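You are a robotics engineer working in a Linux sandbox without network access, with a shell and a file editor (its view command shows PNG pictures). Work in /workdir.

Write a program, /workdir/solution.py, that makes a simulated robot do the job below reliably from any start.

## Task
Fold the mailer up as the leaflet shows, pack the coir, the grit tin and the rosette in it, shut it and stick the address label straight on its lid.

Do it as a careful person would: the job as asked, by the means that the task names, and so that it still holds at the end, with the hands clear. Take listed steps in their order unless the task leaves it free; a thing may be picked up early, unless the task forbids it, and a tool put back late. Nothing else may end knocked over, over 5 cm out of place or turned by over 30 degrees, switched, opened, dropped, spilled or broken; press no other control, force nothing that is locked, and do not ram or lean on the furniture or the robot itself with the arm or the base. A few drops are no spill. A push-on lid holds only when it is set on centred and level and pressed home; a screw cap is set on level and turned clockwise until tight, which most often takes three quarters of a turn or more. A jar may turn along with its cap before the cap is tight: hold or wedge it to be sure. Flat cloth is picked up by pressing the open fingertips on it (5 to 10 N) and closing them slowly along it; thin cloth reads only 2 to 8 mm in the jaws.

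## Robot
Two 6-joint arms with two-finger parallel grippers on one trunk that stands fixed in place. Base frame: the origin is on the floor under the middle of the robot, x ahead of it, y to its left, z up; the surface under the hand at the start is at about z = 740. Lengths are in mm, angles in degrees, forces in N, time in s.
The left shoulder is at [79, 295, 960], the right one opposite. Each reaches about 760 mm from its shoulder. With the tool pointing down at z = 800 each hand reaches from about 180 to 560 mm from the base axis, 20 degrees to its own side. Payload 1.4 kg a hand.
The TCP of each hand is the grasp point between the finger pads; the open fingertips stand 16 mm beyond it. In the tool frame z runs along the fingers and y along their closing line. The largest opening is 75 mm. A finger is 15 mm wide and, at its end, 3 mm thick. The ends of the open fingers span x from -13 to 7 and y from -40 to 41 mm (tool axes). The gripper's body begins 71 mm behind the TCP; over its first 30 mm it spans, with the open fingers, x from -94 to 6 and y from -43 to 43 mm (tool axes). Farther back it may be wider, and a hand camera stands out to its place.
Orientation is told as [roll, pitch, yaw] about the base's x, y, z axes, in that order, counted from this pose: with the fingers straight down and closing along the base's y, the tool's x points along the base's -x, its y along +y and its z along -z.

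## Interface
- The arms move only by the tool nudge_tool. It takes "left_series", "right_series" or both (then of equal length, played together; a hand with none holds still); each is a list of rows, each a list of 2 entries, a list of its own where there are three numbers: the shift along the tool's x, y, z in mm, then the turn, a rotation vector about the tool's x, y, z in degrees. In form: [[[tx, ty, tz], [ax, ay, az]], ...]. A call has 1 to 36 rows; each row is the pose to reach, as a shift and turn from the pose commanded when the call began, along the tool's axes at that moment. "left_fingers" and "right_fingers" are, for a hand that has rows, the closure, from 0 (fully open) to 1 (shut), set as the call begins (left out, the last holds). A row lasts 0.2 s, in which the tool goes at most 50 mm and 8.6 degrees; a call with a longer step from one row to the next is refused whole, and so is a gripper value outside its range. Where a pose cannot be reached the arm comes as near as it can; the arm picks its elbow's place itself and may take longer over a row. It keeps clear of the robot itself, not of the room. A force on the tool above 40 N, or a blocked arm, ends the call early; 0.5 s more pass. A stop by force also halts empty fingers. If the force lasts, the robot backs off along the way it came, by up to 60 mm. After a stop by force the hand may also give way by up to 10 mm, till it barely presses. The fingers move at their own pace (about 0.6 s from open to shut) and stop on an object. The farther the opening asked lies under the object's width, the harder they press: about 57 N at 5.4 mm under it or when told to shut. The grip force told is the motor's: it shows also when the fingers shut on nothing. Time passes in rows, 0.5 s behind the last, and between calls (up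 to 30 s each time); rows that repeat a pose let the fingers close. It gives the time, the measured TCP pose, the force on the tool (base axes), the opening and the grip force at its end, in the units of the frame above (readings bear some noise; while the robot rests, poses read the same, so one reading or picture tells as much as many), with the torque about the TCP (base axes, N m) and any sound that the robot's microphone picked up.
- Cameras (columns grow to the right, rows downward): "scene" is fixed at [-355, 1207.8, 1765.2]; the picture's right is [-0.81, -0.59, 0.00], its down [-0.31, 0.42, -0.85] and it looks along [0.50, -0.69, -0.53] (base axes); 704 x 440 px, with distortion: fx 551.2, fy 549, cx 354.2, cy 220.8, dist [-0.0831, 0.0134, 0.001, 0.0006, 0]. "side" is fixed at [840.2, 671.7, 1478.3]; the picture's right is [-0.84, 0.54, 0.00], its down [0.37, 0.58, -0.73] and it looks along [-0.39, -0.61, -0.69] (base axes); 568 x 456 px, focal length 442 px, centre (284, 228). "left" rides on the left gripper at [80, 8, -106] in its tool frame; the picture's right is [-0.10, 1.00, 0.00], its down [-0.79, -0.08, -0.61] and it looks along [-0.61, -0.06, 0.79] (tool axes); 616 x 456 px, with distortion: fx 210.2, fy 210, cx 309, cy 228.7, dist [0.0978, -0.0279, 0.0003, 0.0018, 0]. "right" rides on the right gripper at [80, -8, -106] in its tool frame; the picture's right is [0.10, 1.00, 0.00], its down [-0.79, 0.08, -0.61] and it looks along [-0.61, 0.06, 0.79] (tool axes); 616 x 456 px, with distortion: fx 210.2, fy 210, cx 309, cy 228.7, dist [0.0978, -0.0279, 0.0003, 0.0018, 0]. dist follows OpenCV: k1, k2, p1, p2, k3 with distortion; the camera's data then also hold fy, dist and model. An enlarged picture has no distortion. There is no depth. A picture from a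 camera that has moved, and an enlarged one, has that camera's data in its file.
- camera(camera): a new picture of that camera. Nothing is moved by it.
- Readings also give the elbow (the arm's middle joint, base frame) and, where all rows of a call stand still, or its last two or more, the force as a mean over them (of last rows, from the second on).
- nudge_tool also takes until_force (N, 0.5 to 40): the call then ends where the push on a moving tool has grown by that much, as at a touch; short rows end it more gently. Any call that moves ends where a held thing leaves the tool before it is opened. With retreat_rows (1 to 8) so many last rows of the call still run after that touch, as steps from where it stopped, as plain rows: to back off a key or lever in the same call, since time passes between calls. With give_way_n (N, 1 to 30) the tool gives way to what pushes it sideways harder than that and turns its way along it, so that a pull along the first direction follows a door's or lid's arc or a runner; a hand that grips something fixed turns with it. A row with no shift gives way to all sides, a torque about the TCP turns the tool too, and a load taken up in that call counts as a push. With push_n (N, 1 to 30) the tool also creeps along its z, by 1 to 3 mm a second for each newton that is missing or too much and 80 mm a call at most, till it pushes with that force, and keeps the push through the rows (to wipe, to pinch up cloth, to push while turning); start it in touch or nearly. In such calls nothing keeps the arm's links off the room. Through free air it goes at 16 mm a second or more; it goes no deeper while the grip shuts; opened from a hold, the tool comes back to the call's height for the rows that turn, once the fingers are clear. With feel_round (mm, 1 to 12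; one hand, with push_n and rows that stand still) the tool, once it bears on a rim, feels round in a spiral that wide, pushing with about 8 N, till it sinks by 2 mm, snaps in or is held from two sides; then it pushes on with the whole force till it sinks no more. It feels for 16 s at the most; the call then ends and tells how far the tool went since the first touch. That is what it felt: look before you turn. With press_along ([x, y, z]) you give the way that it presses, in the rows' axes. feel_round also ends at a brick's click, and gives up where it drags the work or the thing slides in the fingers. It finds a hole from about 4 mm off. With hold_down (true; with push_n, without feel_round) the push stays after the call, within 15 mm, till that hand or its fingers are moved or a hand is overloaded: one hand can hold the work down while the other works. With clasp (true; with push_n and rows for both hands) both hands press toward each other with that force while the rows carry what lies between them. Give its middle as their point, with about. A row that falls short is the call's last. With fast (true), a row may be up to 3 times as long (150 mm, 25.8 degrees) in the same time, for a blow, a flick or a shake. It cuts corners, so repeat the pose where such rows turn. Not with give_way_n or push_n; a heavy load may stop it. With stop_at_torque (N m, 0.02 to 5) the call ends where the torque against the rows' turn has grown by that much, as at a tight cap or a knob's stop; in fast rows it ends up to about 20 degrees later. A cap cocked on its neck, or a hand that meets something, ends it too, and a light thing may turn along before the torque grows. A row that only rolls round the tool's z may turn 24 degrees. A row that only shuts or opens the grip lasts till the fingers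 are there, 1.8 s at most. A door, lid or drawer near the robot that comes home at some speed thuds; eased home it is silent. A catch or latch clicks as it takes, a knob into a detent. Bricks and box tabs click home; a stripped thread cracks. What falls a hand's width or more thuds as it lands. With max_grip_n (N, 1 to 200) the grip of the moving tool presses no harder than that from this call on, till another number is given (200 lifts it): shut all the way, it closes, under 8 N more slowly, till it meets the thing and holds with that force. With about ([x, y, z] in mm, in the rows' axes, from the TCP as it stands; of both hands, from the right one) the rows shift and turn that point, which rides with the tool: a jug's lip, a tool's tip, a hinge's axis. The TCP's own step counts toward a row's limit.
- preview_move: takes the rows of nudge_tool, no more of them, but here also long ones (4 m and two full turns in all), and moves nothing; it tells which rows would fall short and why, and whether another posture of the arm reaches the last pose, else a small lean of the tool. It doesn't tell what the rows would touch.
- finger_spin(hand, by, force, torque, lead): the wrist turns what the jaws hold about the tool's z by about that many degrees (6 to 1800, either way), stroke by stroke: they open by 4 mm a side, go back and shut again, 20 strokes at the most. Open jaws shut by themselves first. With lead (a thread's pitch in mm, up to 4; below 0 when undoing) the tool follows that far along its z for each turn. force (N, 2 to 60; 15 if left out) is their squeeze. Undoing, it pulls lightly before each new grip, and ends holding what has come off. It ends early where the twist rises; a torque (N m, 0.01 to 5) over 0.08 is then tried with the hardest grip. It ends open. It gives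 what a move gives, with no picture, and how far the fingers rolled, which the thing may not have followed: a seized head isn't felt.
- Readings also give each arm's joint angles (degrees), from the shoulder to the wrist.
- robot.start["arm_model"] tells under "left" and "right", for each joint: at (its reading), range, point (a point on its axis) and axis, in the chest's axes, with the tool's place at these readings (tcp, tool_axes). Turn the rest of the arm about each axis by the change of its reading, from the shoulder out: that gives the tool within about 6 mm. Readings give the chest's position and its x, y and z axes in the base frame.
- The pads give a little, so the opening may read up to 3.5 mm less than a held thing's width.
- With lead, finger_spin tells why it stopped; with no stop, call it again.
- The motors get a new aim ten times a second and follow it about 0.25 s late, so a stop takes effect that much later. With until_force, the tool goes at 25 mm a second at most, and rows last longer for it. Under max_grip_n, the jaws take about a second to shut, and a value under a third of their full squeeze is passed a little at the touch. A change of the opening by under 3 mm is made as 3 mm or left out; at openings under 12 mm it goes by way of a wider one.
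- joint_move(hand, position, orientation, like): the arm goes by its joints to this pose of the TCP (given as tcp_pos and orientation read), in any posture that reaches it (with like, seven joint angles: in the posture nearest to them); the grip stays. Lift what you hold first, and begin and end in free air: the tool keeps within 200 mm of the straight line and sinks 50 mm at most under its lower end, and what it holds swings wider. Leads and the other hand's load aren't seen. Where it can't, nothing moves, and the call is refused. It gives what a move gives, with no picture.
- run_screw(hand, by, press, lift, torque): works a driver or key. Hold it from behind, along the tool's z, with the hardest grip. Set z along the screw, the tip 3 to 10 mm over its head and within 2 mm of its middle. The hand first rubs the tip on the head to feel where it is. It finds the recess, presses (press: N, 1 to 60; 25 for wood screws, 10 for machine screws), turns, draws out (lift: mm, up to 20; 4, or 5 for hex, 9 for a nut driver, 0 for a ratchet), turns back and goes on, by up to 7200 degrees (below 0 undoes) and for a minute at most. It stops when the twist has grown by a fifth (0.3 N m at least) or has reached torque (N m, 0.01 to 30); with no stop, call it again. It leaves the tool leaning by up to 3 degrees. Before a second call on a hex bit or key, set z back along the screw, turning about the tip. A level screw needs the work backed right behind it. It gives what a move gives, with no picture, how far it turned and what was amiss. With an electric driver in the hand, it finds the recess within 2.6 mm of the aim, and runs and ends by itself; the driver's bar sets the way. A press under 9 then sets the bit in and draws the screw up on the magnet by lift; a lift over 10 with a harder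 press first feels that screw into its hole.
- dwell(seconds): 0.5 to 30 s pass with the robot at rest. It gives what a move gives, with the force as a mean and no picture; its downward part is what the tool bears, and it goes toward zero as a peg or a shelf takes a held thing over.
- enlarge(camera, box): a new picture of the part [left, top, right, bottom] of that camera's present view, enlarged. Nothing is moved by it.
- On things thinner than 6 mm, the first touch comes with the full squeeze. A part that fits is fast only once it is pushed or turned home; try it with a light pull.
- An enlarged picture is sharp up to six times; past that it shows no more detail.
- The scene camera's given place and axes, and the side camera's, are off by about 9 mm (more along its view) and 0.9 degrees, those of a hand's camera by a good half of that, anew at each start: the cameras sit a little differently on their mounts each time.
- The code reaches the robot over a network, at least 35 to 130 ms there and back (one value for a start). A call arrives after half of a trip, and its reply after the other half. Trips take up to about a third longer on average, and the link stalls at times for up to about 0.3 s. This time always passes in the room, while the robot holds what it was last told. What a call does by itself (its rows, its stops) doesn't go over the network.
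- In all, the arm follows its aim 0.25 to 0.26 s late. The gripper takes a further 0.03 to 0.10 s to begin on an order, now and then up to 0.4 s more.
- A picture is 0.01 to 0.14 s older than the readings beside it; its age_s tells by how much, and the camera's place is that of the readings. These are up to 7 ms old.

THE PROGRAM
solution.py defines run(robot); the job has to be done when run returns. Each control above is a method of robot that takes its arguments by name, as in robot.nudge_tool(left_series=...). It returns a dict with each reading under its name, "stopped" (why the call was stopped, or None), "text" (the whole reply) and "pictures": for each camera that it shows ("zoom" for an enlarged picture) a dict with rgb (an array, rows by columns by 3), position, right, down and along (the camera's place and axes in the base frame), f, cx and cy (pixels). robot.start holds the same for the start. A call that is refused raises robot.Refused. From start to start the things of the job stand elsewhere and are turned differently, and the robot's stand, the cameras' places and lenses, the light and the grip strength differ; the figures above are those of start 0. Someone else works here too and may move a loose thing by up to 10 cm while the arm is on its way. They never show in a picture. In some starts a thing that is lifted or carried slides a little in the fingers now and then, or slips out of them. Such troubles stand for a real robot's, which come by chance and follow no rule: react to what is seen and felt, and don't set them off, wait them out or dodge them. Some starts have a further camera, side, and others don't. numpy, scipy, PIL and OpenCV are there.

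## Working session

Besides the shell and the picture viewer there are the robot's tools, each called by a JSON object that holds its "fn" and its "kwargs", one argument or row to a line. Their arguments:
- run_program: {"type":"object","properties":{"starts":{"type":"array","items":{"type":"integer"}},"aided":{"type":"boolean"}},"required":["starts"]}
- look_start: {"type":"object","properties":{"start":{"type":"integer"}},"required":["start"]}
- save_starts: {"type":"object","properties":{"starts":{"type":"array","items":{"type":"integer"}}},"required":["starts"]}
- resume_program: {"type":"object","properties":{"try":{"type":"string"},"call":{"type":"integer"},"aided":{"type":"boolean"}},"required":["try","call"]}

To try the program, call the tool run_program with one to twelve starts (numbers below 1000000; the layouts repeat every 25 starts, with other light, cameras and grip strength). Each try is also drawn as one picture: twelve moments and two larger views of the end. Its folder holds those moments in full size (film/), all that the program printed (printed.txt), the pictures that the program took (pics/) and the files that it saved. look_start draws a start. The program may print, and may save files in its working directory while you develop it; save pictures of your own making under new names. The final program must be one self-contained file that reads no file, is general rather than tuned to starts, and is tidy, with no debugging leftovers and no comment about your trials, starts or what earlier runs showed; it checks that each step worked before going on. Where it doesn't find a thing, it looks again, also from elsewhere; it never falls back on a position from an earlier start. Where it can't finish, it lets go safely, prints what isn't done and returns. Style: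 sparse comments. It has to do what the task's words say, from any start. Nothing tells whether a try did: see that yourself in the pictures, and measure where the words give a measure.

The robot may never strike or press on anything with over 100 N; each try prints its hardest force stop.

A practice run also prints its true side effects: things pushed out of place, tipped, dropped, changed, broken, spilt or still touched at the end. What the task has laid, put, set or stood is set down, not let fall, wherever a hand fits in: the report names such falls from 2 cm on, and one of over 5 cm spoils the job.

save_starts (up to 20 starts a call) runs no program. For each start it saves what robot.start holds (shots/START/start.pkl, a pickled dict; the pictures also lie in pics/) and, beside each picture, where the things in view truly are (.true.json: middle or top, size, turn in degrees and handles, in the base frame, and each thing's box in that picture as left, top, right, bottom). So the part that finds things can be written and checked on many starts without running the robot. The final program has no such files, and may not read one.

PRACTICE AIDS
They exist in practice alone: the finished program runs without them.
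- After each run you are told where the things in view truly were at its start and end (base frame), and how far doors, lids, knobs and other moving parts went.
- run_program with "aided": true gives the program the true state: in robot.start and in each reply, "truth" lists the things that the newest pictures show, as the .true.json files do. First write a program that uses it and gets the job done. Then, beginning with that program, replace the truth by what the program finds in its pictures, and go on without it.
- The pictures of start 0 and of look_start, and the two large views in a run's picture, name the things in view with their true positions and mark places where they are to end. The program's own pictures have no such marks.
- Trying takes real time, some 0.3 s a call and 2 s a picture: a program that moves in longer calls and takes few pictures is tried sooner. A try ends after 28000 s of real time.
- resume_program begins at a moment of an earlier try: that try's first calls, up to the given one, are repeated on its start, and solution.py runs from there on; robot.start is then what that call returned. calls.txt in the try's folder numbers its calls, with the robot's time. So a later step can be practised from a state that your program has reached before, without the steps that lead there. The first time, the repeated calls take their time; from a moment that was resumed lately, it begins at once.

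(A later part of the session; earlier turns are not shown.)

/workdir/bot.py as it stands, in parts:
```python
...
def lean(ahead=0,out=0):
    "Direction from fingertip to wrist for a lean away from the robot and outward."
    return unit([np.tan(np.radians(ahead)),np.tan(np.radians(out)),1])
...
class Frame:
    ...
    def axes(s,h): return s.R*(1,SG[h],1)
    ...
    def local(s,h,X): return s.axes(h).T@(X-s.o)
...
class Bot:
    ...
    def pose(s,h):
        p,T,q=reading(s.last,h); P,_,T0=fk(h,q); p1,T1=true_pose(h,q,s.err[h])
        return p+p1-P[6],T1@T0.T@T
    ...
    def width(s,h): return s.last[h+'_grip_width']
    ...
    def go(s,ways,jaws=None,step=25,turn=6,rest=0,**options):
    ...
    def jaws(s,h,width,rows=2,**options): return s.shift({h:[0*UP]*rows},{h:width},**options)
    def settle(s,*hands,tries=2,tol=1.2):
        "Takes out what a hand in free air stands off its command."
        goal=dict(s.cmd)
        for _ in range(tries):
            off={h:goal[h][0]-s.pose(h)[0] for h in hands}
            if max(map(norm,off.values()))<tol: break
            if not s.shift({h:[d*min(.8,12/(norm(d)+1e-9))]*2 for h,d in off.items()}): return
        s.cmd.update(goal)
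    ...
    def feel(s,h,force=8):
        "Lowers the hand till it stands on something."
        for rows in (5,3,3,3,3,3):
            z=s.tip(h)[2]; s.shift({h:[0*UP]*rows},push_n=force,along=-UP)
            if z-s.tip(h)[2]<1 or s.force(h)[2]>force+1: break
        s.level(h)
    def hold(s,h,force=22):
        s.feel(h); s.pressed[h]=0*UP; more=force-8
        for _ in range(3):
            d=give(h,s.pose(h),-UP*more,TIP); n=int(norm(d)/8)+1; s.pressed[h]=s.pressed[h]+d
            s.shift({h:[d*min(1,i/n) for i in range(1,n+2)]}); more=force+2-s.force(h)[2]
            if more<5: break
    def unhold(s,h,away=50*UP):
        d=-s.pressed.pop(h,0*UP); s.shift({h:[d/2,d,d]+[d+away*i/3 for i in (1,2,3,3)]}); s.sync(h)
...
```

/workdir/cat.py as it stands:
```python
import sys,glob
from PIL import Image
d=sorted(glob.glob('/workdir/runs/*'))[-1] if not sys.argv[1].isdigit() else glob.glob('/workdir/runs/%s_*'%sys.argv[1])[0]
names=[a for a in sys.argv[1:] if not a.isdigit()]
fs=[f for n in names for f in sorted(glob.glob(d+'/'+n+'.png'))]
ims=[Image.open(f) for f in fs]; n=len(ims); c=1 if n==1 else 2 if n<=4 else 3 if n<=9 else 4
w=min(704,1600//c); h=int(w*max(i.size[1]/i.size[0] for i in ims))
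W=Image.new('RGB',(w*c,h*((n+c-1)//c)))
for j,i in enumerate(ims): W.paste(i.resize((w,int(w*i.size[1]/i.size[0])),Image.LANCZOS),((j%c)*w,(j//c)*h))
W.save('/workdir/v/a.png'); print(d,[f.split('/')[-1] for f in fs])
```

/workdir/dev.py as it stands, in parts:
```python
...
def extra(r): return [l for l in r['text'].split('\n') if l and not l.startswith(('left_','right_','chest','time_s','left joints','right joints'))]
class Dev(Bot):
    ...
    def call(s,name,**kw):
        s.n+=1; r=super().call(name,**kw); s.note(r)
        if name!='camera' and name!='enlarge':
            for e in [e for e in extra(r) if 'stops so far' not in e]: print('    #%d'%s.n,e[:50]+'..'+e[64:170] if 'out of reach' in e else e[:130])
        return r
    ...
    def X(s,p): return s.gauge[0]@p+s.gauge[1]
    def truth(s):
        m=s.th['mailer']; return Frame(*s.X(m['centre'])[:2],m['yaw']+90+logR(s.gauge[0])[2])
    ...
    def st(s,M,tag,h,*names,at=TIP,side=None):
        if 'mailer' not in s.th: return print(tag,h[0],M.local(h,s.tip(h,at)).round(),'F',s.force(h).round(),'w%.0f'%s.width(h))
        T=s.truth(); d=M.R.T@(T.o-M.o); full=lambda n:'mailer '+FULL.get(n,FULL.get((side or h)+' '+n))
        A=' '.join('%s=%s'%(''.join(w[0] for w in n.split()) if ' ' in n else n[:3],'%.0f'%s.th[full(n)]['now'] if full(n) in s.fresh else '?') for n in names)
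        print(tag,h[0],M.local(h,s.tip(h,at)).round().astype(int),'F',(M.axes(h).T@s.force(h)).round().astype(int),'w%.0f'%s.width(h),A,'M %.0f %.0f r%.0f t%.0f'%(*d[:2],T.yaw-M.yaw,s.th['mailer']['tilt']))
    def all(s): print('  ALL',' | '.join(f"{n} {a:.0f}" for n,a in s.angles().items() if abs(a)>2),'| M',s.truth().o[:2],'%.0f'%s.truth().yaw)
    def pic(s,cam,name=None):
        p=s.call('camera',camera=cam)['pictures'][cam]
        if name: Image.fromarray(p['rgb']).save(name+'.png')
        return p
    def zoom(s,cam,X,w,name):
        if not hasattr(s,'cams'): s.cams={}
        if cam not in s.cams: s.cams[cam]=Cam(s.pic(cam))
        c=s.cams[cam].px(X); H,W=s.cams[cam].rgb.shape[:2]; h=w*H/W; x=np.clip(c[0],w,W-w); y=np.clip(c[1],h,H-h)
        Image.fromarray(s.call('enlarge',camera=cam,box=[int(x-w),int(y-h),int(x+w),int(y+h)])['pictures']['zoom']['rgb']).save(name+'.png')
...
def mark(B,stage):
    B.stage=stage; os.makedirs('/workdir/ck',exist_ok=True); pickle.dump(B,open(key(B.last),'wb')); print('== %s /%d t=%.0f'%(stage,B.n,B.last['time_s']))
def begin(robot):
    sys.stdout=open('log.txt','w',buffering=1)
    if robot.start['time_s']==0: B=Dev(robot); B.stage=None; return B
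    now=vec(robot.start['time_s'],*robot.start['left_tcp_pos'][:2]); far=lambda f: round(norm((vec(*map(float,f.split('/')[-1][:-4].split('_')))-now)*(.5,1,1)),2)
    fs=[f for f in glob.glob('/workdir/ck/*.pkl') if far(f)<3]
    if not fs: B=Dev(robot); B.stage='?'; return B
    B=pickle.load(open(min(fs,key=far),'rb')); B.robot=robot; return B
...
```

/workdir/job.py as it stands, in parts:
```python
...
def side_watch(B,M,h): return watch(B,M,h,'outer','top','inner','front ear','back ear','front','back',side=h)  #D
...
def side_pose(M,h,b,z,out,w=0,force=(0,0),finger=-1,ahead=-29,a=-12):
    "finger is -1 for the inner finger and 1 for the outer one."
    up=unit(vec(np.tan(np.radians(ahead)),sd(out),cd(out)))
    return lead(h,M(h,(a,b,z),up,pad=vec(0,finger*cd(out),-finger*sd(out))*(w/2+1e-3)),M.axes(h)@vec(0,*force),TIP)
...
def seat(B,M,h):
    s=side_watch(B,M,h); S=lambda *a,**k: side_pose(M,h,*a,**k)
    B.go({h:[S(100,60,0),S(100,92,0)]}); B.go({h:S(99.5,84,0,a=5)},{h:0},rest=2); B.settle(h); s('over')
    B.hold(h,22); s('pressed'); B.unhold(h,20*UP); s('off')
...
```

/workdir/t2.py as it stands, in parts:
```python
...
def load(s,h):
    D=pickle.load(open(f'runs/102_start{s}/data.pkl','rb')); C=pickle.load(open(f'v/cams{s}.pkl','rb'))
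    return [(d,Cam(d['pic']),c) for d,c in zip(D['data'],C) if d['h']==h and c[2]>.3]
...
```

```bash
cd /workdir; ./lg
```

```text
tilted l [ -9 246 193] F [-4 -3 -2] w0 out=? top=0 inn=13 fe=? be=? fro=88 bac=87 M 2 -4 r-1 t14
near l [ -9 263  83] F [-2 -4  1] w0 out=? top=0 inn=13 fe=? be=? fro=88 bac=87 M 2 -4 r-1 t14
under l [ -8 159  61] F [-2  7  5] w0 out=1 top=9 inn=29 fe=84 be=76 fro=88 bac=? M 7 -8 r-2 t13
20 l [ -5 146  90] F [ 3  4 -5] w0 out=22 top=4 inn=18 fe=84 be=76 fro=88 bac=? M 8 -9 r-2 t15
40 l [ -9 140  80] F [ 3  5 -3] w0 out=39 top=2 inn=13 fe=84 be=81 fro=88 bac=? M 8 -8 r-2 t9
62 l [-12 130  55] F [-1  3  3] w0 out=57 top=-0 inn=12 fe=86 be=85 fro=88 bac=? M 6 -10 r-2 t1
88 l [-11 105  62] F [ 3  3 -4] w0 out=82 top=-1 inn=12 fe=89 be=89 fro=88 bac=? M 5 -11 r-1 t0
up l [-10 105 109] F [-1  2 -5] w0 out=81 top=2 inn=16 fe=89 be=88 fro=? bac=? M 5 -10 r-1 t0
open l [-11 129  89] F [-1  0  3] w75 out=82 top=4 inn=20 fe=89 be=89 fro=? bac=? M 4 -10 r-1 t0
over l [-14  98  76] F [-1  3  5] w75 out=90 top=14 inn=33 fe=90 be=90 fro=? bac=? M 4 -10 r-1 t0
down l [-12  82  44] F [-1  2  5] w75 out=90 top=60 inn=39 fe=90 be=90 fro=88 bac=? M 4 -10 r-1 t0
60 l [-7 76 45] F [ 0  0 -1] w60 out=90 top=75 inn=34 fe=90 be=90 fro=88 bac=? M 5 -10 r-1 t0
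52 l [-4 76 29] F [-3  1  3] w52 out=89 top=98 inn=35 fe=90 be=90 fro=88 bac=? M 5 -10 r-2 t0
46 l [-3 76 13] F [-1  1  3] w46 out=89 top=98 inn=48 fe=90 be=90 fro=88 bac=? M 4 -8 r-1 t0
32 l [-4 87 11] F [ 3 -4 -1] w30 out=89 top=98 inn=64 fe=90 be=90 fro=88 bac=? M 2 -6 r-1 t0
20 l [-4 91 12] F [ 0 -2  0] w21 out=89 top=79 inn=90 fe=90 be=90 fro=88 bac=? M 3 -6 r-1 t0
0 l [-4 97 12] F [ 3 -5  0] w8 out=90 top=70 inn=110 fe=90 be=90 fro=88 bac=? M 3 -6 r-1 t0
open l [ -5 100  11] F [ 2 -2 -2] w35 out=90 top=70 inn=109 fe=90 be=90 fro=88 bac=? M 3 -6 r-1 t0
over l [  6 100  84] F [-4  2  1] w0 out=90 top=69 inn=109 fe=90 be=90 fro=? bac=? M 0 0 r0 t0
pressed l [  3 101  70] F [-8  1 29] w0 out=90 top=70 inn=109 fe=90 be=90 fro=? bac=? M 0 0 r0 t0
off l [  9 100  89] F [ 0  0 -4] w0 out=90 top=70 inn=109 fe=90 be=90 fro=? bac=? M 3 -1 r-1 t0
  ALL front 88 | back 87 | lid -4 | left front ear 90 | left back ear 90 | left wing 5 | left outer 90 | left top 70 | left inner 109 | right front ear 90 | right back ear 90 | right outer 90 | right top 93 | right inner 86 | M [388.5  72.1] -1
== x /237 t=457
237 456.6 s nudge_tool
```

```bash
cd /workdir; grep -il "click" runs/*/*.txt | head; grep -ih "click\|sound\|heard\|microphone" runs/*/*.txt | sort | uniq -c | sort -rn | head; ls runs/113_start15; cat runs/113_start15/printed.txt | tail -5; tail -5 runs/113_start15/calls.txt
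```

```text
calls.txt
film
film.png
log.txt
pics
printed.txt
s3.png
solution.py
233 451.3 s nudge_tool
234 453.4 s nudge_tool
235 453.5 s camera
236 454.8 s nudge_tool
237 456.6 s nudge_tool
```

View /workdir/runs/113_start15/film.png

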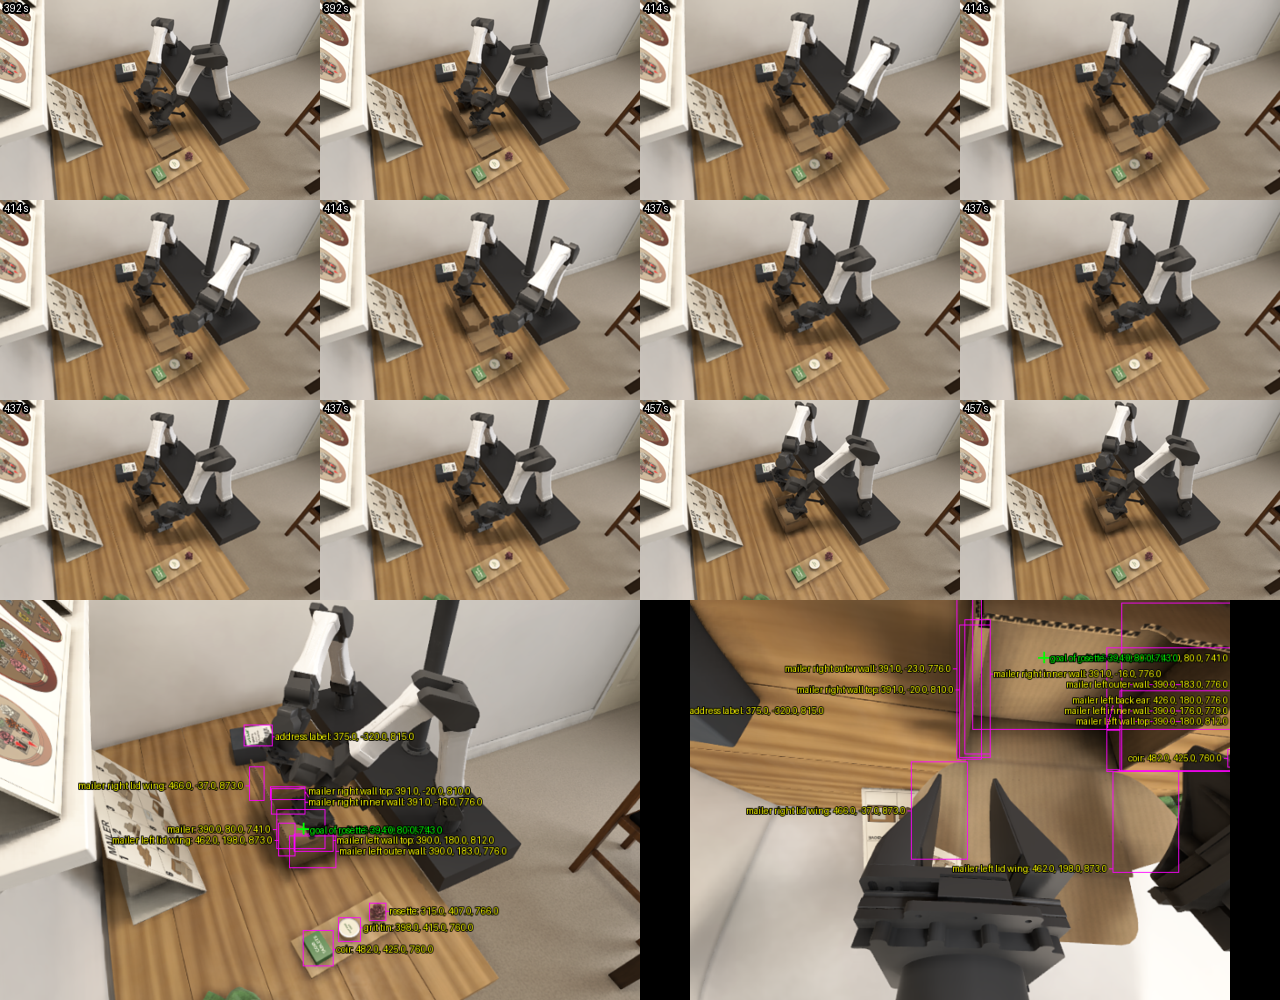

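```bash
cd /workdir; cat > solution.py <<'E'
import sys; sys.path.insert(0,'/workdir')
from dev import *
from job import *
def run(robot):
    B=begin(robot); M=B.truth(); h=L
    s=side_watch(B,M,h); S=lambda *a,**k: side_pose(M,h,*a,**k)
    B.go({R:M(R,(-60,200,200))})
    B.go({h:S(96,84,0,a=5,ahead=-22)},{h:0},rest=2); B.settle(h); s('over')
    B.feel(h); s('felt'); print(B.last['text'])
    B.hold(h,22); s('pressed'); print(B.last['text']); B.pic(L,'a1'); B.unhold(h,20*UP); s('off')
    B.go({h:M(h,(-20,40,130),lean(-20,0))},{h:75},rest=1); B.pic(L,'a2')
    Image.fromarray(B.call('enlarge',camera=L,box=[150,20,466,256])['pictures']['zoom']['rgb']).save('a3.png')
    B.zoom('scene',M.o+(0,0,60),90,'a4')
    B.all()
    mark(B,'x')
E
```

```text
(no output)
```

{"fn": "resume_program", "kwargs": {
  "try": "113_start15",
  "call": 237,
  "aided": true
}}

```text
start 15: the program ran to its end; ended at 471 s after 13 calls; force stops 0; side effects: none; picture: runs/114_start15/film.png
truly, at the start (base frame, mm): mailer middle [368.0, 19.0, 741.0], turned -91.0 degrees; coir middle [482.0, 425.0, 760.0], turned -83.0 degrees; mailer inside top [372.0, 19.0, 743.0], turned -91.0 degrees; grit tin middle [398.0, 415.0, 760.0], turned -83.0 degrees; rosette middle [315.0, 407.0, 766.0], turned -83.0 degrees; address label middle [375.0, -320.0, 815.0], turned -100.0 degrees; mailer right front ear middle [269.0, -109.0, 741.0], turned to -0.0 degrees (shut 90.0, open 0.0); mailer front wall middle [269.0, 20.0, 741.0], turned to 0.0 degrees (shut 90.0, open 0.0); mailer right outer wall middle [366.0, -119.0, 741.0], turned to 0.0 degrees (shut 90.0, open 0.0); mailer right wall top middle [365.0, -157.0, 741.0], turned to 0.0 degrees (shut 90.0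, open 0.0); mailer right inner wall middle [365.0, -194.0, 741.0], turned to 0.0 degrees (shut 90.0, open 0.0); mailer left front ear middle [272.0, 149.0, 741.0], turned to -0.0 degrees (shut 90.0, open 0.0); mailer right back ear middle [463.0, -111.0, 741.0], turned to 0.0 degrees (shut 90.0, open 0.0); mailer back wall middle [466.0, 18.0, 741.0], turned to -0.0 degrees (shut 90.0, open 0.0); mailer left outer wall middle [369.0, 157.0, 741.0], turned to 0.0 degrees (shut 90.0, open 0.0); goods board middle [398.0, 415.0, 744.0], turned -83.0 degrees
truly, at the end (base frame, mm): mailer middle [390.0, 80.0, 741.0], turned -90.0 degrees; coir middle [482.0, 425.0, 760.0], turned -83.0 degrees; mailer inside top [394.0, 80.0, 743.0], turned -90.0 degrees; grit tin middle [398.0, 415.0, 760.0], turned -83.0 degrees; rosette middle [315.0, 407.0, 766.0], turned -83.0 degrees; address label middle [375.0, -320.0, 815.0], turned -100.0 degrees; mailer left wall top middle [390.0, 180.0, 812.0], turned to 69.4 degrees (shut 90.0, open 0.0); mailer lid middle [464.0, 81.0, 872.0], turned to -4.1 degrees (shut 90.0, open 0.0); mailer front wall middle [325.0, 80.0, 776.0], turned to 88.3 degrees (shut 90.0, open 0.0); mailer left inner wall middle [390.0, 176.0, 779.0], turned to 109.0 degrees (shut 90.0, open 0.0); mailer left front ear middle [354.0, 180.0, 776.0], turned to 89.6 degrees (shut 90.0, open 0.0); mailer left lid wing middle [462.0, 198.0, 873.0], turned to 4.7 degrees (shut 90.0, open 0.0); mailer left outer wall middle [390.0, 184.0, 776.0], turned to 89.9 degrees (shut 90.0, open 0.0); mailer left back ear middle [426.0, 181.0, 776.0], turned to 89.6 degrees (shut 90.0, open 0.0); mailer tuck flap middle [475.0, 81.0, 965.0], turned to 0.2 degrees (shut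 90.0, open 0.0); mailer back wall middle [456.0, 81.0, 776.0], turned to 87.5 degrees (shut 90.0, open 0.0)
truly, parts that move: mailer right front ear turns from 90 (shut) to 0 (open) degrees: -0 at the start, -0 to 89.9 on the way, 89.6 at the end; mailer front wall turns from 90 (shut) to 0 (open) degrees: 0 at the start, 0 to 88.3 on the way, 88.3 at the end; mailer right outer wall turns from 90 (shut) to 0 (open) degrees: 0 at the start, 0 to 90.3 on the way, 89.6 at the end; mailer right wall top turns from 90 (shut) to 0 (open) degrees: 0 at the start, 0 to 94.2 on the way, 93 at the end; mailer right inner wall turns from 90 (shut) to 0 (open) degrees: 0 at the start, 0 to 86.8 on the way, 86.4 at the end; mailer left front ear turns from 90 (shut) to 0 (open) degrees: -0 at the start, -0 to 90 on the way, 89.6 at the end; mailer right back ear turns from 90 (shut) to 0 (open) degrees: 0 at the start, 0 to 89.9 on the way, 89.5 at the end; mailer back wall turns from 90 (shut) to 0 (open) degrees: -0 at the start, -0 to 87.5 on the way, 87.5 at the end
```

```bash
cd /workdir; ./lg; python3 cat.py 'a?'
```

```text
over l [ 5 96 85] F [-1  0  1] w0 out=90 top=70 inn=109 fe=90 be=90 fro=88 bac=87 M 0 0 r0 t0
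felt l [ 2 97 73] F [-4  1 11] w0 out=90 top=70 inn=109 fe=90 be=90 fro=88 bac=87 M 0 0 r0 t0
time_s: 463.9
left_tcp_pos: [385.6, 179.1, 825.4]
left_orientation: [1.4, -19.8, -0.5]
left_wrist_force: [-5.0, 1.2, 9.7]
left_mean force: [-4.11, 1.3, 10.62]
left_moment: [0.01, -0.13, 0.04]
left_grip_width: 0.0
left_grasp_force: 44.2
left_joint angles: [21.9, 18.6, 0.0, 119.7, 23.7, 98.4, 20.4]
left_elbow: [156.9, 260.9, 1210.0]
right_tcp_pos: [335.0, -109.6, 955.2]
right_orientation: [1.3, -3.0, -3.3]
right_wrist_force: [-4.1, -2.3, -2.1]
right_mean force: [-4.73, -2.5, -1.35]
right_moment: [0.0, -0.06, -0.08]
right_grip_width: 39.5
right_grasp_force: 0.1
right_joint angles: [30.7, 18.8, 0.0, 87.9, 70.2, 90.6, 34.0]
right_elbow: [150.1, -246.0, 1210.0]
left joints allow a turn about the tool's z of: [140.0, -100.0]
chest position: [-0.3, 0.0, 960.0]
chest axes: [[1.0, 0.0, 0.0002], [0.0, 1.0, 0.0], [-0.0002, 0.0, 1.0]]
pressed l [ 0 96 72] F [-4  2 25] w0 out=90 top=70 inn=109 fe=90 be=90 fro=88 bac=88 M 0 0 r0 t0
time_s: 466.7
left_tcp_pos: [383.5, 178.4, 823.1]
left_orientation: [0.6, -21.9, -0.4]
left_wrist_force: [-4.4, 1.9, 25.2]
left_moment: [-0.08, -0.04, -0.03]
left_grip_width: 0.0
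left_grasp_force: 44.5
left_joint angles: [22.2, 17.0, 0.0, 123.0, 19.7, 98.5, 20.3]
left_elbow: [150.0, 263.0, 1211.9]
right_tcp_pos: [335.1, -109.5, 955.2]
right_orientation: [1.3, -3.0, -3.3]
right_wrist_force: [-4.2, -2.6, -0.8]
right_moment: [-0.03, -0.05, -0.03]
right_grip_width: 39.5
right_grasp_force: 0.1
right_joint angles: [30.7, 18.8, 0.0, 87.9, 70.2, 90.6, 34.0]
right_elbow: [150.1, -246.0, 1210.0]
left joints allow a turn about the tool's z of: [140.0, -100.0]
chest position: [-0.5, -0.1, 960.0]
chest axes: [[1.0, 0.0, 0.0004], [0.0, 1.0, 0.0001], [-0.0004, -0.0001, 1.0]]
off l [ 4 96 89] F [ 0  0 -3] w0 out=90 top=69 inn=109 fe=90 be=90 fro=88 bac=88 M 0 0 r0 t0
  ALL front 88 | back 88 | lid -4 | left front ear 90 | left back ear 90 | left wing 5 | left outer 90 | left top 69 | left inner 109 | right front ear 90 | right back ear 90 | right outer 90 | right top 93 | right inner 86 | M [388.5  72.1] -1
== x /250 t=471
250 471.4 s enlarge
/workdir/runs/114_start15 ['a1.png', 'a2.png', 'a3.png', 'a4.png']
```

View /workdir/v/a.png

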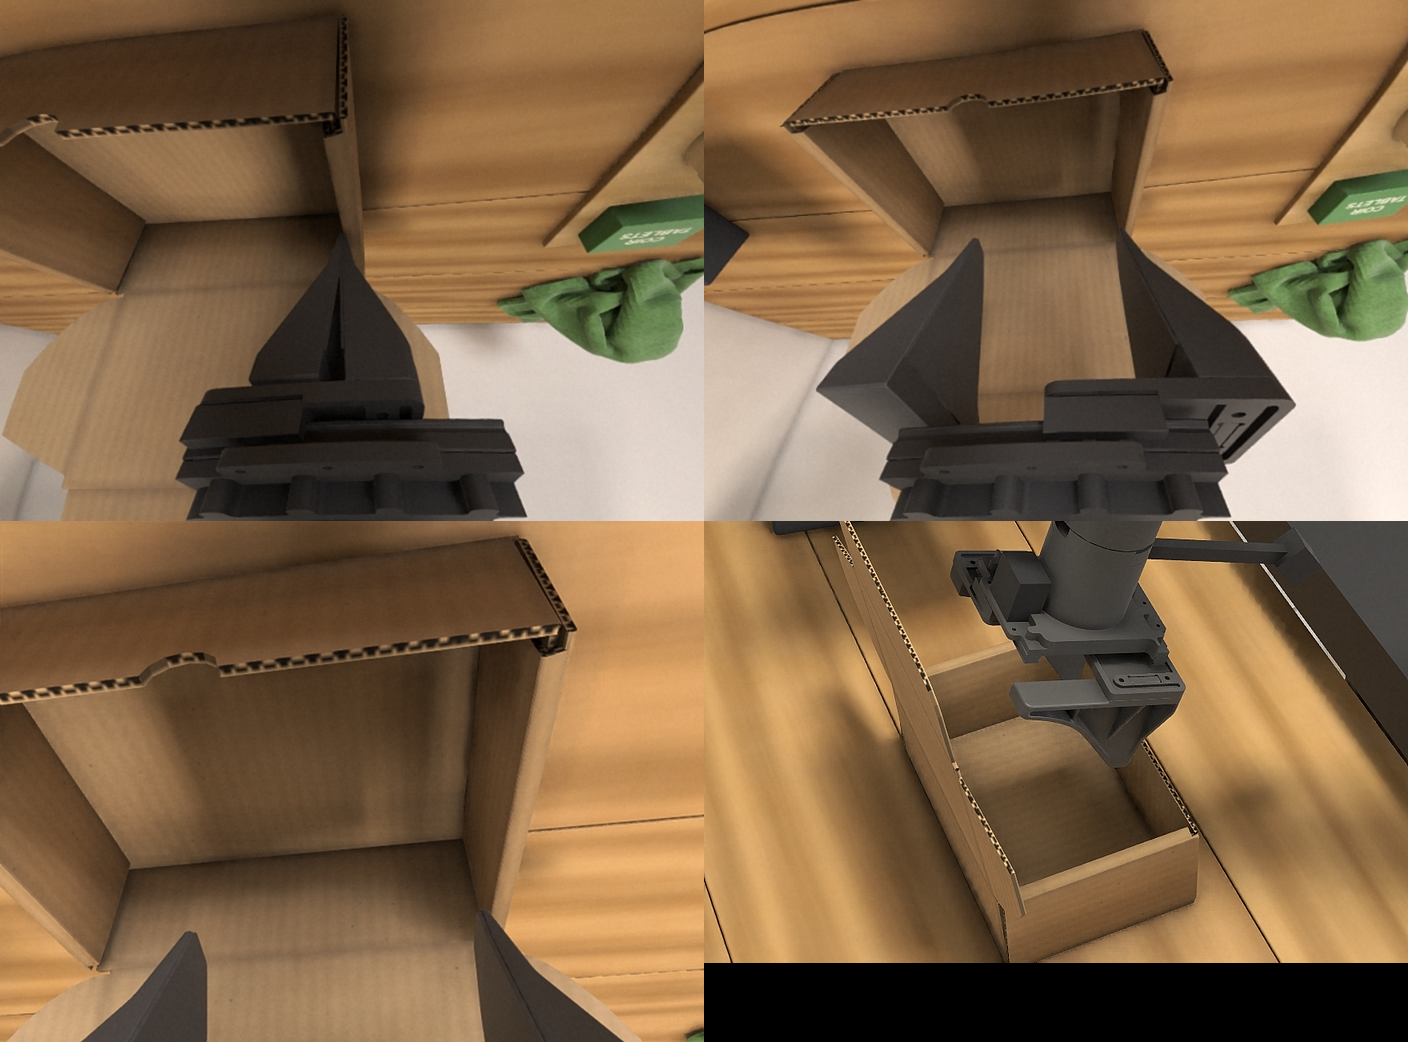

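```bash
cd /workdir; cat > solution.py <<'E'
import sys; sys.path.insert(0,'/workdir')
from dev import *
from job import *
def run(robot):
    B=begin(robot); M=B.truth(); h=L
    s=side_watch(B,M,h); S=lambda b,z,**k: side_pose(M,h,b,z,0,ahead=-25,a=-5,**k)
    B.go({h:[S(100,100),S(100,48)]},{h:26},rest=1); B.settle(h); s('over')
    B.jaws(h,0,rows=6,max_grip_n=12); s('shut'); print(B.last['left_grasp_force'])
    for z in (44,38,30,22):
        B.go({h:S(100,z)},step=3,rest=1); s(z)
    B.jaws(h,26,max_grip_n=200); s('open')
    seat(B,M,h)
    B.all()
E
```

```text
(no output)
```

{"fn": "resume_program", "kwargs": {
  "try": "114_start15",
  "call": 250,
  "aided": true
}}

```text
start 15: the program ran to its end; ended at 496 s after 16 calls; force stops 0; side effects: none; picture: runs/115_start15/film.png
truly, at the start (base frame, mm): mailer middle [368.0, 19.0, 741.0], turned -91.0 degrees; coir middle [482.0, 425.0, 760.0], turned -83.0 degrees; mailer inside top [372.0, 19.0, 743.0], turned -91.0 degrees; grit tin middle [398.0, 415.0, 760.0], turned -83.0 degrees; rosette middle [315.0, 407.0, 766.0], turned -83.0 degrees; address label middle [375.0, -320.0, 815.0], turned -100.0 degrees; mailer right front ear middle [269.0, -109.0, 741.0], turned to -0.0 degrees (shut 90.0, open 0.0); mailer front wall middle [269.0, 20.0, 741.0], turned to 0.0 degrees (shut 90.0, open 0.0); mailer right outer wall middle [366.0, -119.0, 741.0], turned to 0.0 degrees (shut 90.0, open 0.0); mailer right wall top middle [365.0, -157.0, 741.0], turned to 0.0 degrees (shut 90.0, open 0.0); mailer right inner wall middle [365.0, -194.0, 741.0], turned to 0.0 degrees (shut 90.0, open 0.0); mailer left front ear middle [272.0, 149.0, 741.0], turned to -0.0 degrees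 (shut 90.0, open 0.0); mailer right back ear middle [463.0, -111.0, 741.0], turned to 0.0 degrees (shut 90.0, open 0.0); mailer back wall middle [466.0, 18.0, 741.0], turned to -0.0 degrees (shut 90.0, open 0.0); mailer left outer wall middle [369.0, 157.0, 741.0], turned to 0.0 degrees (shut 90.0, open 0.0); goods board middle [398.0, 415.0, 744.0], turned -83.0 degrees
truly, at the end (base frame, mm): mailer middle [392.0, 79.0, 741.0], turned -90.0 degrees; coir middle [482.0, 425.0, 760.0], turned -83.0 degrees; mailer inside top [396.0, 79.0, 743.0], turned -90.0 degrees; grit tin middle [398.0, 415.0, 760.0], turned -83.0 degrees; rosette middle [315.0, 407.0, 766.0], turned -83.0 degrees; address label middle [375.0, -320.0, 815.0], turned -100.0 degrees; mailer left wall top middle [393.0, 179.0, 810.0], turned to 91.7 degrees (shut 90.0, open 0.0); mailer left inner wall middle [393.0, 176.0, 776.0], turned to 87.7 degrees (shut 90.0, open 0.0); mailer left outer wall middle [393.0, 183.0, 776.0], turned to 89.6 degrees (shut 90.0, open 0.0); mailer left lid wing middle [461.0, 197.0, 874.0], turned to 4.6 degrees (shut 90.0, open 0.0); mailer left front ear middle [358.0, 180.0, 775.0], turned to 89.6 degrees (shut 90.0, open 0.0); mailer left back ear middle [429.0, 179.0, 775.0], turned to 89.6 degrees (shut 90.0, open 0.0); mailer lid middle [462.0, 79.0, 873.0], turned to -3.5 degrees (shut 90.0, open 0.0); mailer front wall middle [328.0, 80.0, 776.0], turned to 89.2 degrees (shut 90.0, open 0.0); mailer back wall middle [457.0, 79.0, 776.0], turned to 89.2 degrees (shut 90.0, open 0.0); mailer right lid wing middle [462.0, -39.0, 874.0], turned to -1.2 degrees (shut 90.0, open 0.0)
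truly, parts that move: mailer right front ear turns from 90 (shut) to 0 (open) degrees: -0 at the start, -0 to -0 on the way, -0 at the end; mailer front wall turns from 90 (shut) to 0 (open) degrees: 0 at the start, 0 to 89.2 on the way, 89.2 at the end; mailer right outer wall turns from 90 (shut) to 0 (open) degrees: 0 at the start, 0 to 89.6 on the way, 89.6 at the end; mailer right wall top turns from 90 (shut) to 0 (open) degrees: 0 at the start, 0 to 93 on the way, 93 at the end; mailer right inner wall turns from 90 (shut) to 0 (open) degrees: 0 at the start, 0 to 86.4 on the way, 86.4 at the end; mailer left front ear turns from 90 (shut) to 0 (open) degrees: -0 at the start, -0 to 90 on the way, 89.6 at the end; mailer right back ear turns from 90 (shut) to 0 (open) degrees: 0 at the start, 0 to 0 on the way, 0 at the end; mailer back wall turns from 90 (shut) to 0 (open) degrees: -0 at the start, -0 to 89.2 on the way, 89.2 at the end
```

```bash
cd /workdir; ./lg
```

```text
over l [ -6 101  47] F [-4  1  0] w26 out=90 top=69 inn=109 fe=90 be=90 fro=88 bac=88 M 0 0 r0 t0
shut l [ -5 100  48] F [0 0 2] w9 out=90 top=69 inn=111 fe=90 be=90 fro=87 bac=87 M 0 0 r0 t0
26.8
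44 l [ -5 100  47] F [-2  1 13] w9 out=90 top=69 inn=111 fe=90 be=90 fro=87 bac=87 M 0 0 r0 t0
    #255 heard: click, click
38 l [ -6 101  44] F [-9  3 26] w9 out=90 top=80 inn=101 fe=90 be=90 fro=87 bac=87 M 0 -1 r0 t0
30 l [ -6 101  38] F [-11   3  34] w9 out=90 top=80 inn=100 fe=90 be=90 fro=88 bac=88 M 0 -1 r0 t0
22 l [ -4 101  30] F [-11   3  34] w9 out=90 top=80 inn=100 fe=90 be=90 fro=88 bac=88 M 1 -1 r0 t0
open l [ -5 100  22] F [-3  1  7] w26 out=90 top=80 inn=99 fe=90 be=90 fro=89 bac=89 M 1 -1 r0 t0
over l [ 5 99 84] F [-5  2  0] w0 out=90 top=80 inn=99 fe=90 be=90 fro=89 bac=89 M 1 -1 r0 t0
pressed l [ 3 98 72] F [-2  1 21] w0 out=90 top=93 inn=88 fe=90 be=90 fro=89 bac=89 M 1 -1 r0 t0
off l [  9 101  93] F [ 0  0 -4] w0 out=90 top=92 inn=88 fe=90 be=90 fro=89 bac=89 M 2 -1 r0 t0
  ALL front 89 | back 89 | lid -4 | left front ear 90 | left back ear 90 | left wing 5 | left outer 90 | left top 92 | left inner 88 | right front ear 90 | right back ear 90 | right outer 90 | right top 93 | right inner 86 | M [390.5  71. ] -1
266 495.8 s nudge_tool
```

```bash
cd /workdir; ./lg 111 | tail -22; python3 - <<'E'
import pickle
r=pickle.load(open('/workdir/shots/15/start.pkl','rb')); print([k for k in r])
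E
python3 - <<'E'
from PIL import Image
import glob
fs=sorted(glob.glob('/workdir/runs/004_start7/z_leaf[1-4].png')); ims=[Image.open(f) for f in fs]; print([i.size for i in ims])
W=Image.new('RGB',(2*ims[0].size[0],2*ims[0].size[1]))
for j,i in enumerate(ims): W.paste(i,((j%2)*ims[0].size[0],(j//2)*ims[0].size[1]))
W.save('/workdir/v/a.png')
E
```

```text
behind r [-17 213 101] F [-1  1  2] w0 out=40 top=12 inn=9 fe=? be=? fro=88 bac=86 M 0 0 r0 t0
up r [-19 150 102] F [-5  4  2] w0 out=60 top=12 inn=10 fe=91 be=86 fro=? bac=? M 0 0 r0 t0
open r [-16 131  89] F [0 2 4] w75 out=84 top=15 inn=11 fe=91 be=89 fro=? bac=? M 0 0 r0 t0
over r [-19 101  75] F [-4  5  4] w75 out=90 top=32 inn=22 fe=91 be=90 fro=? bac=? M 0 0 r0 t0
down r [-18  85  43] F [-3  4  6] w75 out=90 top=76 inn=22 fe=91 be=90 fro=88 bac=? M 0 0 r0 t0
60 r [-13  80  43] F [ 1  1 -3] w60 out=90 top=91 inn=20 fe=90 be=90 fro=88 bac=? M 2 2 r1 t0
52 r [-10  79  31] F [-4  6  6] w50 out=90 top=99 inn=33 fe=90 be=90 fro=88 bac=? M 2 4 r2 t0
46 r [-9 79 15] F [-2  5  4] w44 out=90 top=99 inn=49 fe=90 be=90 fro=88 bac=? M 2 4 r2 t0
32 r [-10  88  12] F [ 4 -5  0] w32 out=90 top=99 inn=62 fe=90 be=90 fro=88 bac=? M 2 4 r1 t0
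    #188 stopped in row 3 (right hand): the held thing left the tool; the commanded pose is now the measured one
20 r [-9 94 12] F [-4  5  1] w20 out=89 top=77 inn=94 fe=90 be=90 fro=88 bac=? M 2 4 r2 t0
0 r [-9 99 12] F [ 2 -4  2] w8 out=90 top=76 inn=104 fe=90 be=90 fro=88 bac=? M 3 4 r2 t0
open r [-10  99  11] F [ 1 -2  1] w35 out=90 top=80 inn=99 fe=90 be=90 fro=88 bac=? M 3 3 r2 t0
  ALL front 88 | back 86 | lid -4 | left front ear 91 | left back ear 91 | left wing 5 | left inner 13 | right front ear 90 | right back ear 90 | right outer 90 | right top 80 | right inner 99 | M [397.   99.9] 4
== x /194 t=392
194 392.5 s camera
['stopped', 'text', 'time_s', 'left_tcp_pos', 'left_orientation', 'left_wrist_force', 'left_moment', 'left_grip_width', 'left_grasp_force', 'left_joint angles', 'left_elbow', 'right_tcp_pos', 'right_orientation', 'right_wrist_force', 'right_moment', 'right_grip_width', 'right_grasp_force', 'right_joint angles', 'right_elbow', 'chest position', 'chest axes', 'pictures', 'arm_model']
[(704, 442), (704, 442), (704, 442), (704, 442)]
```

View /workdir/v/a.png

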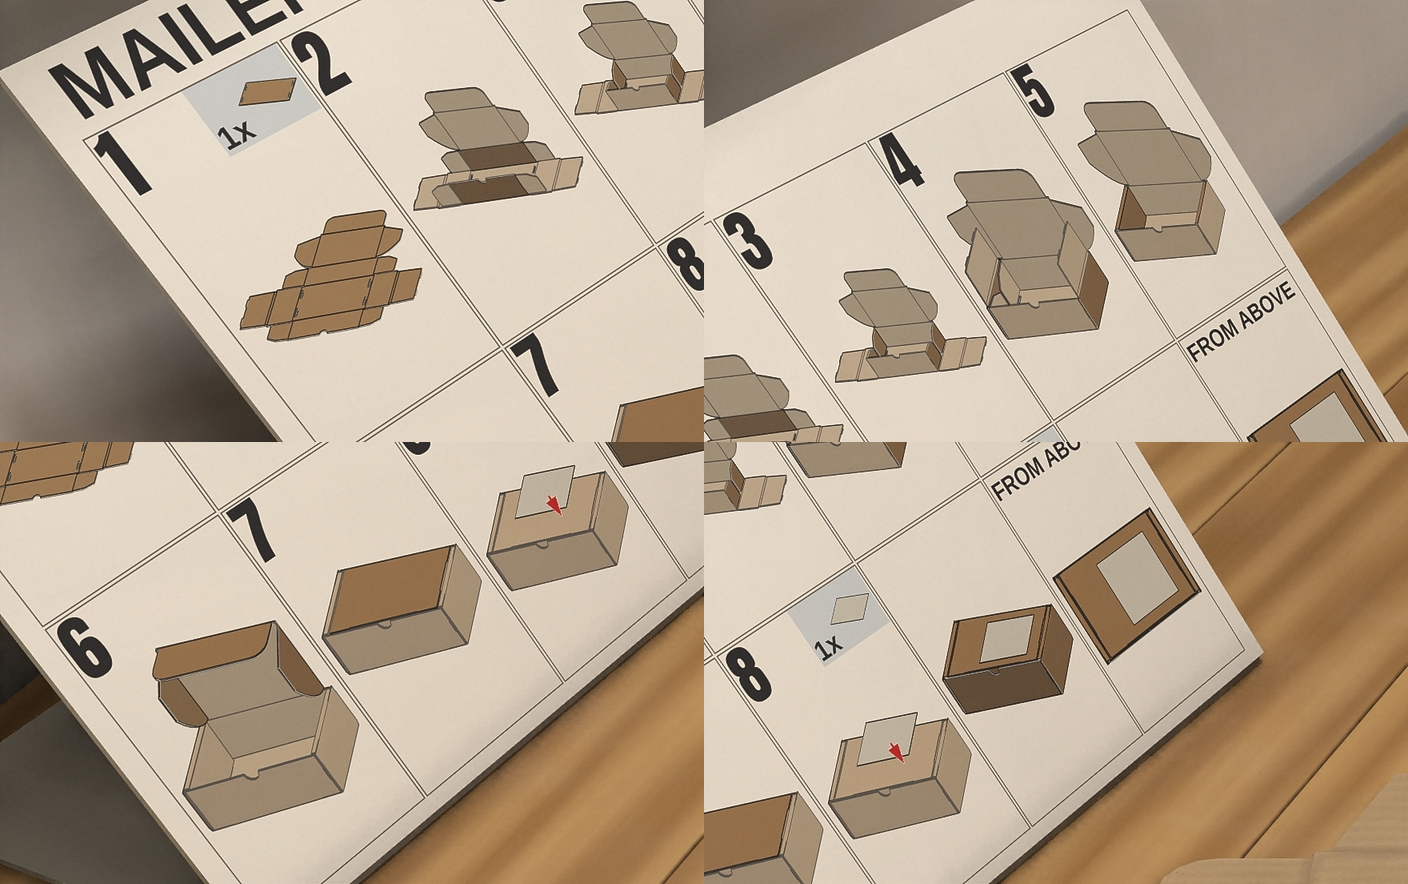

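```bash
cd /workdir; python3 - <<'E'
import json,glob,numpy as np
for n in range(25):
    th={}
    for f in glob.glob(f'shots/{n}/pics/*.true.json'):
        d=json.load(open(f)); d=d if isinstance(d,list) else d.get('things',d)
        for t in d: th[t['name']]=t
    if n==15: print({k:{a:b for a,b in v.items() if a!='box'} for k,v in th.items() if not k.startswith('mailer ')})
    o=''
    for k in ('coir','grit tin','rosette','address label'):
        if k not in th: o+=' | ?'; continue
        t=th[k]; c=np.array(t['centre']); g=1 if k[0]!='a' else -1; d=c[:2]-(60,300*g)
        o+=' | %s %4.0f %4.0f r%3.0f az%4.0f y%4.0f'%(k[:3],*c[:2],np.hypot(*d),np.degrees(np.arctan2(d[1],d[0])),t['yaw'])
    m=th['mailer']; print('%2d %3.0f %4.0f %3.0f'%(n,*m['centre'][:2],m['yaw']+90),o)
E
```

```text
 0 409   52   3  | coi  541  293 r481 az  -1 y 160 | gri  570  373 r515 az   8 y 160 | ros  600  451 r561 az  16 y 160 | add  496 -267 r437 az   4 y-108
 1 318   11   0  | coi  345  336 r287 az   7 y  78 | gri  428  317 r368 az   3 y  78 | ros  509  298 r449 az  -0 y  78 | add  383 -396 r337 az -17 y -59
 2 303   32  15  | coi  327  424 r294 az  25 y  38 | gri  380  358 r325 az  10 y  38 | ros  431  291 r371 az  -1 y  38 | add  353 -352 r298 az -10 y -96
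 3 357   59 -19  | coi  546  377 r492 az   9 y -99 | gri  462  390 r412 az  13 y -99 | ros  380  404 r336 az  18 y -99 | add  417 -331 r358 az  -5 y -70
 4 327  143   7  | coi  260  475 r266 az  41 y  78 | gri  343  457 r324 az  29 y  78 | ros  424  438 r389 az  21 y  78 | add  394 -254 r337 az   8 y -61
 5 341  -81 -11  | coi  320  235 r268 az -14 y-179 | gri  318  320 r259 az   4 y-179 | ros  318  403 r278 az  22 y-179 | add  375 -444 r346 az -25 y-119
 6 356  -95 -15  | coi  531  401 r482 az  12 y -29 | gri  490  326 r431 az   3 y -29 | ros  449  254 r392 az  -7 y -29 | add  437 -374 r384 az -11 y-112
 7 361   91  19  | coi  435  462 r408 az  23 y -81 | gri  351  448 r326 az  27 y -81 | ros  268  436 r249 az  33 y -81 | add  455 -295 r395 az   1 y-108
 8 404   69  -3  | coi  586  349 r528 az   5 y-100 | gri  502  363 r446 az   8 y-100 | ros  420  379 r369 az  12 y-100 | add  476 -360 r420 az  -8 y -95
 9 307   79 -14  | coi  228  423 r208 az  36 y 115 | gri  305  459 r292 az  33 y 115 | ros  381  493 r375 az  31 y 115 | add  387 -243 r332 az  10 y -76
10 325  -55 -22  | coi  519  324 r460 az   3 y-105 | gri  437  347 r380 az   7 y-105 | ros  357  370 r305 az  13 y-105 | add  379 -363 r325 az -11 y -82
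11 296   68 -33  | coi  444  429 r405 az  19 y -90 | gri  359  429 r326 az  23 y -90 | ros  275  430 r251 az  31 y -90 | add  365 -290 r305 az   2 y -79
12 385   26  38  | coi  550  373 r495 az   8 y -93 | gri  465  378 r412 az  11 y -93 | ros  382  385 r333 az  15 y -93 | add  439 -302 r379 az  -0 y -67
13 409   68  -2  | coi  368  440 r338 az  24 y 103 | gri  451  459 r422 az  22 y 103 | ros  533  477 r505 az  21 y 103 | add  503 -289 r443 az   1 y -79
14 463  151  24  | coi  369  458 r347 az  27 y  97 | gri  453  468 r427 az  23 y  97 | ros  536  477 r508 az  20 y  97 | add  467 -310 r407 az  -1 y -80
{'mailer': {'name': 'mailer', 'centre': [368.0, 19.0, 741.0], 'size': [206.0, 128.0, 3.0], 'yaw': -91.0, 'tilt': 0, 'foot_top_z': [740.0, 743.0]}, 'coir': {'name': 'coir', 'centre': [482.0, 425.0, 760.0], 'size': [64.0, 44.0, 22.0], 'yaw': -83.0, 'tilt': 0, 'foot_top_z': [749.0, 771.0]}, 'grit tin': {'name': 'grit tin', 'centre': [398.0, 415.0, 760.0], 'size': [51.0, 51.0, 23.0], 'yaw': -83.0, 'tilt': 0, 'foot_top_z': [749.0, 772.0]}, 'rosette': {'name': 'rosette', 'centre': [315.0, 407.0, 766.0], 'size': [43.0, 46.0, 33.0], 'yaw': -83.0, 'tilt': 0, 'foot_top_z': [749.0, 782.0]}, 'address label': {'name': 'address label', 'centre': [375.0, -320.0, 815.0], 'size': [100.0, 92.0, 0.0], 'yaw': -100.0, 'tilt': 0, 'foot_top_z': [814.0, 816.0]}, 'goods board': {'name': 'goods board', 'centre': [398.0, 415.0, 744.0], 'size': [100.0, 260.0, 9.0], 'yaw': -83.0, 'tilt': 0, 'foot_top_z': [740.0, 749.0]}}
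15 368   19  -1  | coi  482  425 r440 az  16 y -83 | gri  398  415 r357 az  19 y -83 | ros  315  407 r277 az  23 y -83 | add  375 -320 r316 az  -4 y-100
16 346   28 -25  | coi  275  333 r218 az   9 y 115 | gri  351  370 r299 az  14 y 115 | ros  427  404 r381 az  16 y 115 | add  423 -392 r374 az -14 y -69
17 335   -7 -23  | coi  224  290 r164 az  -3 y 103 | gri  307  309 r247 az   2 y 103 | ros  388  325 r329 az   4 y 103 | add  401 -362 r347 az -10 y-119
18 304   53 -16  | coi  231  365 r183 az  21 y  97 | gri  315  376 r266 az  17 y  97 | ros  398  384 r348 az  14 y  97 | add  375 -330 r316 az  -5 y -64
19 361   15  30  | coi  369  307 r309 az   1 y  98 | gri  453  318 r393 az   3 y  98 | ros  536  328 r477 az   3 y  98 | add  445 -405 r399 az -15 y-126
20 431  -41 -12  | coi  516  445 r478 az  18 y -12 | gri  498  362 r442 az   8 y -12 | ros  479  280 r419 az  -3 y -12 | add  507 -331 r448 az  -4 y-118
21 349  -58  -9  | coi  463  429 r423 az  18 y -41 | gri  407  365 r353 az  11 y -41 | ros  351  303 r291 az   1 y -41 | add  378 -398 r333 az -17 y -93
22 338   28 -18  | coi  506  367 r451 az   9 y -89 | gri  421  365 r367 az  10 y -89 | ros  337  365 r285 az  13 y -89 | add  390 -333 r332 az  -6 y-112
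23 417   39  29  | coi  313  474 r307 az  35 y  58 | gri  385  429 r350 az  22 y  58 | ros  455  385 r404 az  12 y  58 | add  451 -321 r392 az  -3 y-100
24 422  -97  31  | coi  708  210 r654 az  -8 y-103 | gri  625  229 r569 az  -7 y-103 | ros  544  249 r487 az  -6 y-103 | add  450 -422 r409 az -17 y -84
```

```bash
cd /workdir; python3 - <<'E'
s=open('dev.py').read()
s=s.replace("""        if name!='camera' and name!='enlarge':
            for e in [e for e in extra(r) if 'stops so far' not in e]:""","""        if 1:
            for e in [e for e in extra(r) if 'stops so far' not in e and (name not in ('camera','enlarge') or 'heard' in e)]:""")
open('dev.py','w').write(s)
s=open('job.py').read()
s+='''
def grasp(place,side,tilt):
    "A hand that closes across `side` and leans toward it, with its fingertips at `place`."
    T=axes(-UP*cd(tilt)-side*sd(tilt),side)
    return place-T@vec(3,0,16),T
def lifted(pose,z): return pose[0]+UP*z,pose[1]
def pack(B,M,name,width,land,b,tilt):
    t=B.th[name]; c=B.X(t['centre']); c[2]=t['foot_top_z'][0]+5
    sides=[rv(UP*(t['yaw']+k))[:,0] for k in ((0,180) if name=='coir' else range(0,360,15))]
    side=max(sides,key=lambda v:ik(L,*grasp(c,v,tilt))[1]); G=grasp(c,side,tilt); print(name,ik(L,*G))
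    B.go({L:[lifted(B.cmd[L],max(0,900-B.cmd[L][0][2])),lifted(G,120),lifted(G,60)]},{L:min(75,width+22)},step=40,rest=1); B.pic(L,'g'+name[0])
    B.go({L:G},step=15,rest=1); B.settle(L); B.jaws(L,0,rows=6,max_grip_n=12); print(B.width(L),B.last['left_grasp_force'])
    P=lambda b,z: grasp(M.o+M.R@(-2,b,z),M.R[:,1],tilt)
    B.go({L:[lifted(G,20),lifted(G,95),P(land,105)]},step=30,rest=1); B.settle(L); print(B.width(L)); B.pic(L,'h'+name[0])
    B.go({L:[P(land,30),P(land,10),P(b,9)]},step=12,rest=1); B.st(M,'down',L,'lid')
    B.jaws(L,B.width(L)+10,max_grip_n=200); B.go({L:[P(b+10*sd(tilt),25),P(b+30*sd(tilt),110)]},step=20)
    print(name,M.local(L,B.X(B.th[name]['centre'])),B.th[name]['tilt']); B.st(M,'up',L,'lid')
'''
open('job.py','w').write(s)
E
cat > solution.py <<'E'
import sys; sys.path.insert(0,'/workdir')
from dev import *
from job import *
def run(robot):
    B=begin(robot); M=B.truth()
    B.go({L:[lifted(B.cmd[L],60),M(L,(-20,260,160))]}); B.pic(L)
    pack(B,M,'coir',44,-47,-49,26); pack(B,M,'grit tin',51,21,10,14); pack(B,M,'rosette',46,65,59,8); B.pic(L,'i')
    mark(B,'packed')
E
python3 - <<'E'
import sys; sys.path.insert(0,'/workdir')
import pickle,glob,os
print(sorted(glob.glob('/workdir/ck/*'),key=os.path.getmtime)[-3:])
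E
sed -i 's/    B=begin(robot); M=B.truth()$/    B=pickle.load(open(sorted(glob.glob("\/workdir\/ck\/471.*"))[0],"rb")); begin(robot); B.robot=robot; B.last=robot.start; B.note(robot.start); B.sync(L,R); B.n=266; M=B.truth()/' solution.py; cat solution.py
```

```text
['/workdir/ck/472.7_387.0_183.6.pkl', '/workdir/ck/456.6_386.4_182.6.pkl', '/workdir/ck/470.6_365.6_121.5.pkl']
import sys; sys.path.insert(0,'/workdir')
from dev import *
from job import *
def run(robot):
    B=pickle.load(open(sorted(glob.glob("/workdir/ck/471.*"))[0],"rb")); begin(robot); B.robot=robot; B.last=robot.start; B.note(robot.start); B.sync(L,R); B.n=266; M=B.truth()
    B.go({L:[lifted(B.cmd[L],60),M(L,(-20,260,160))]}); B.pic(L)
    pack(B,M,'coir',44,-47,-49,26); pack(B,M,'grit tin',51,21,10,14); pack(B,M,'rosette',46,65,59,8); B.pic(L,'i')
    mark(B,'packed')
```

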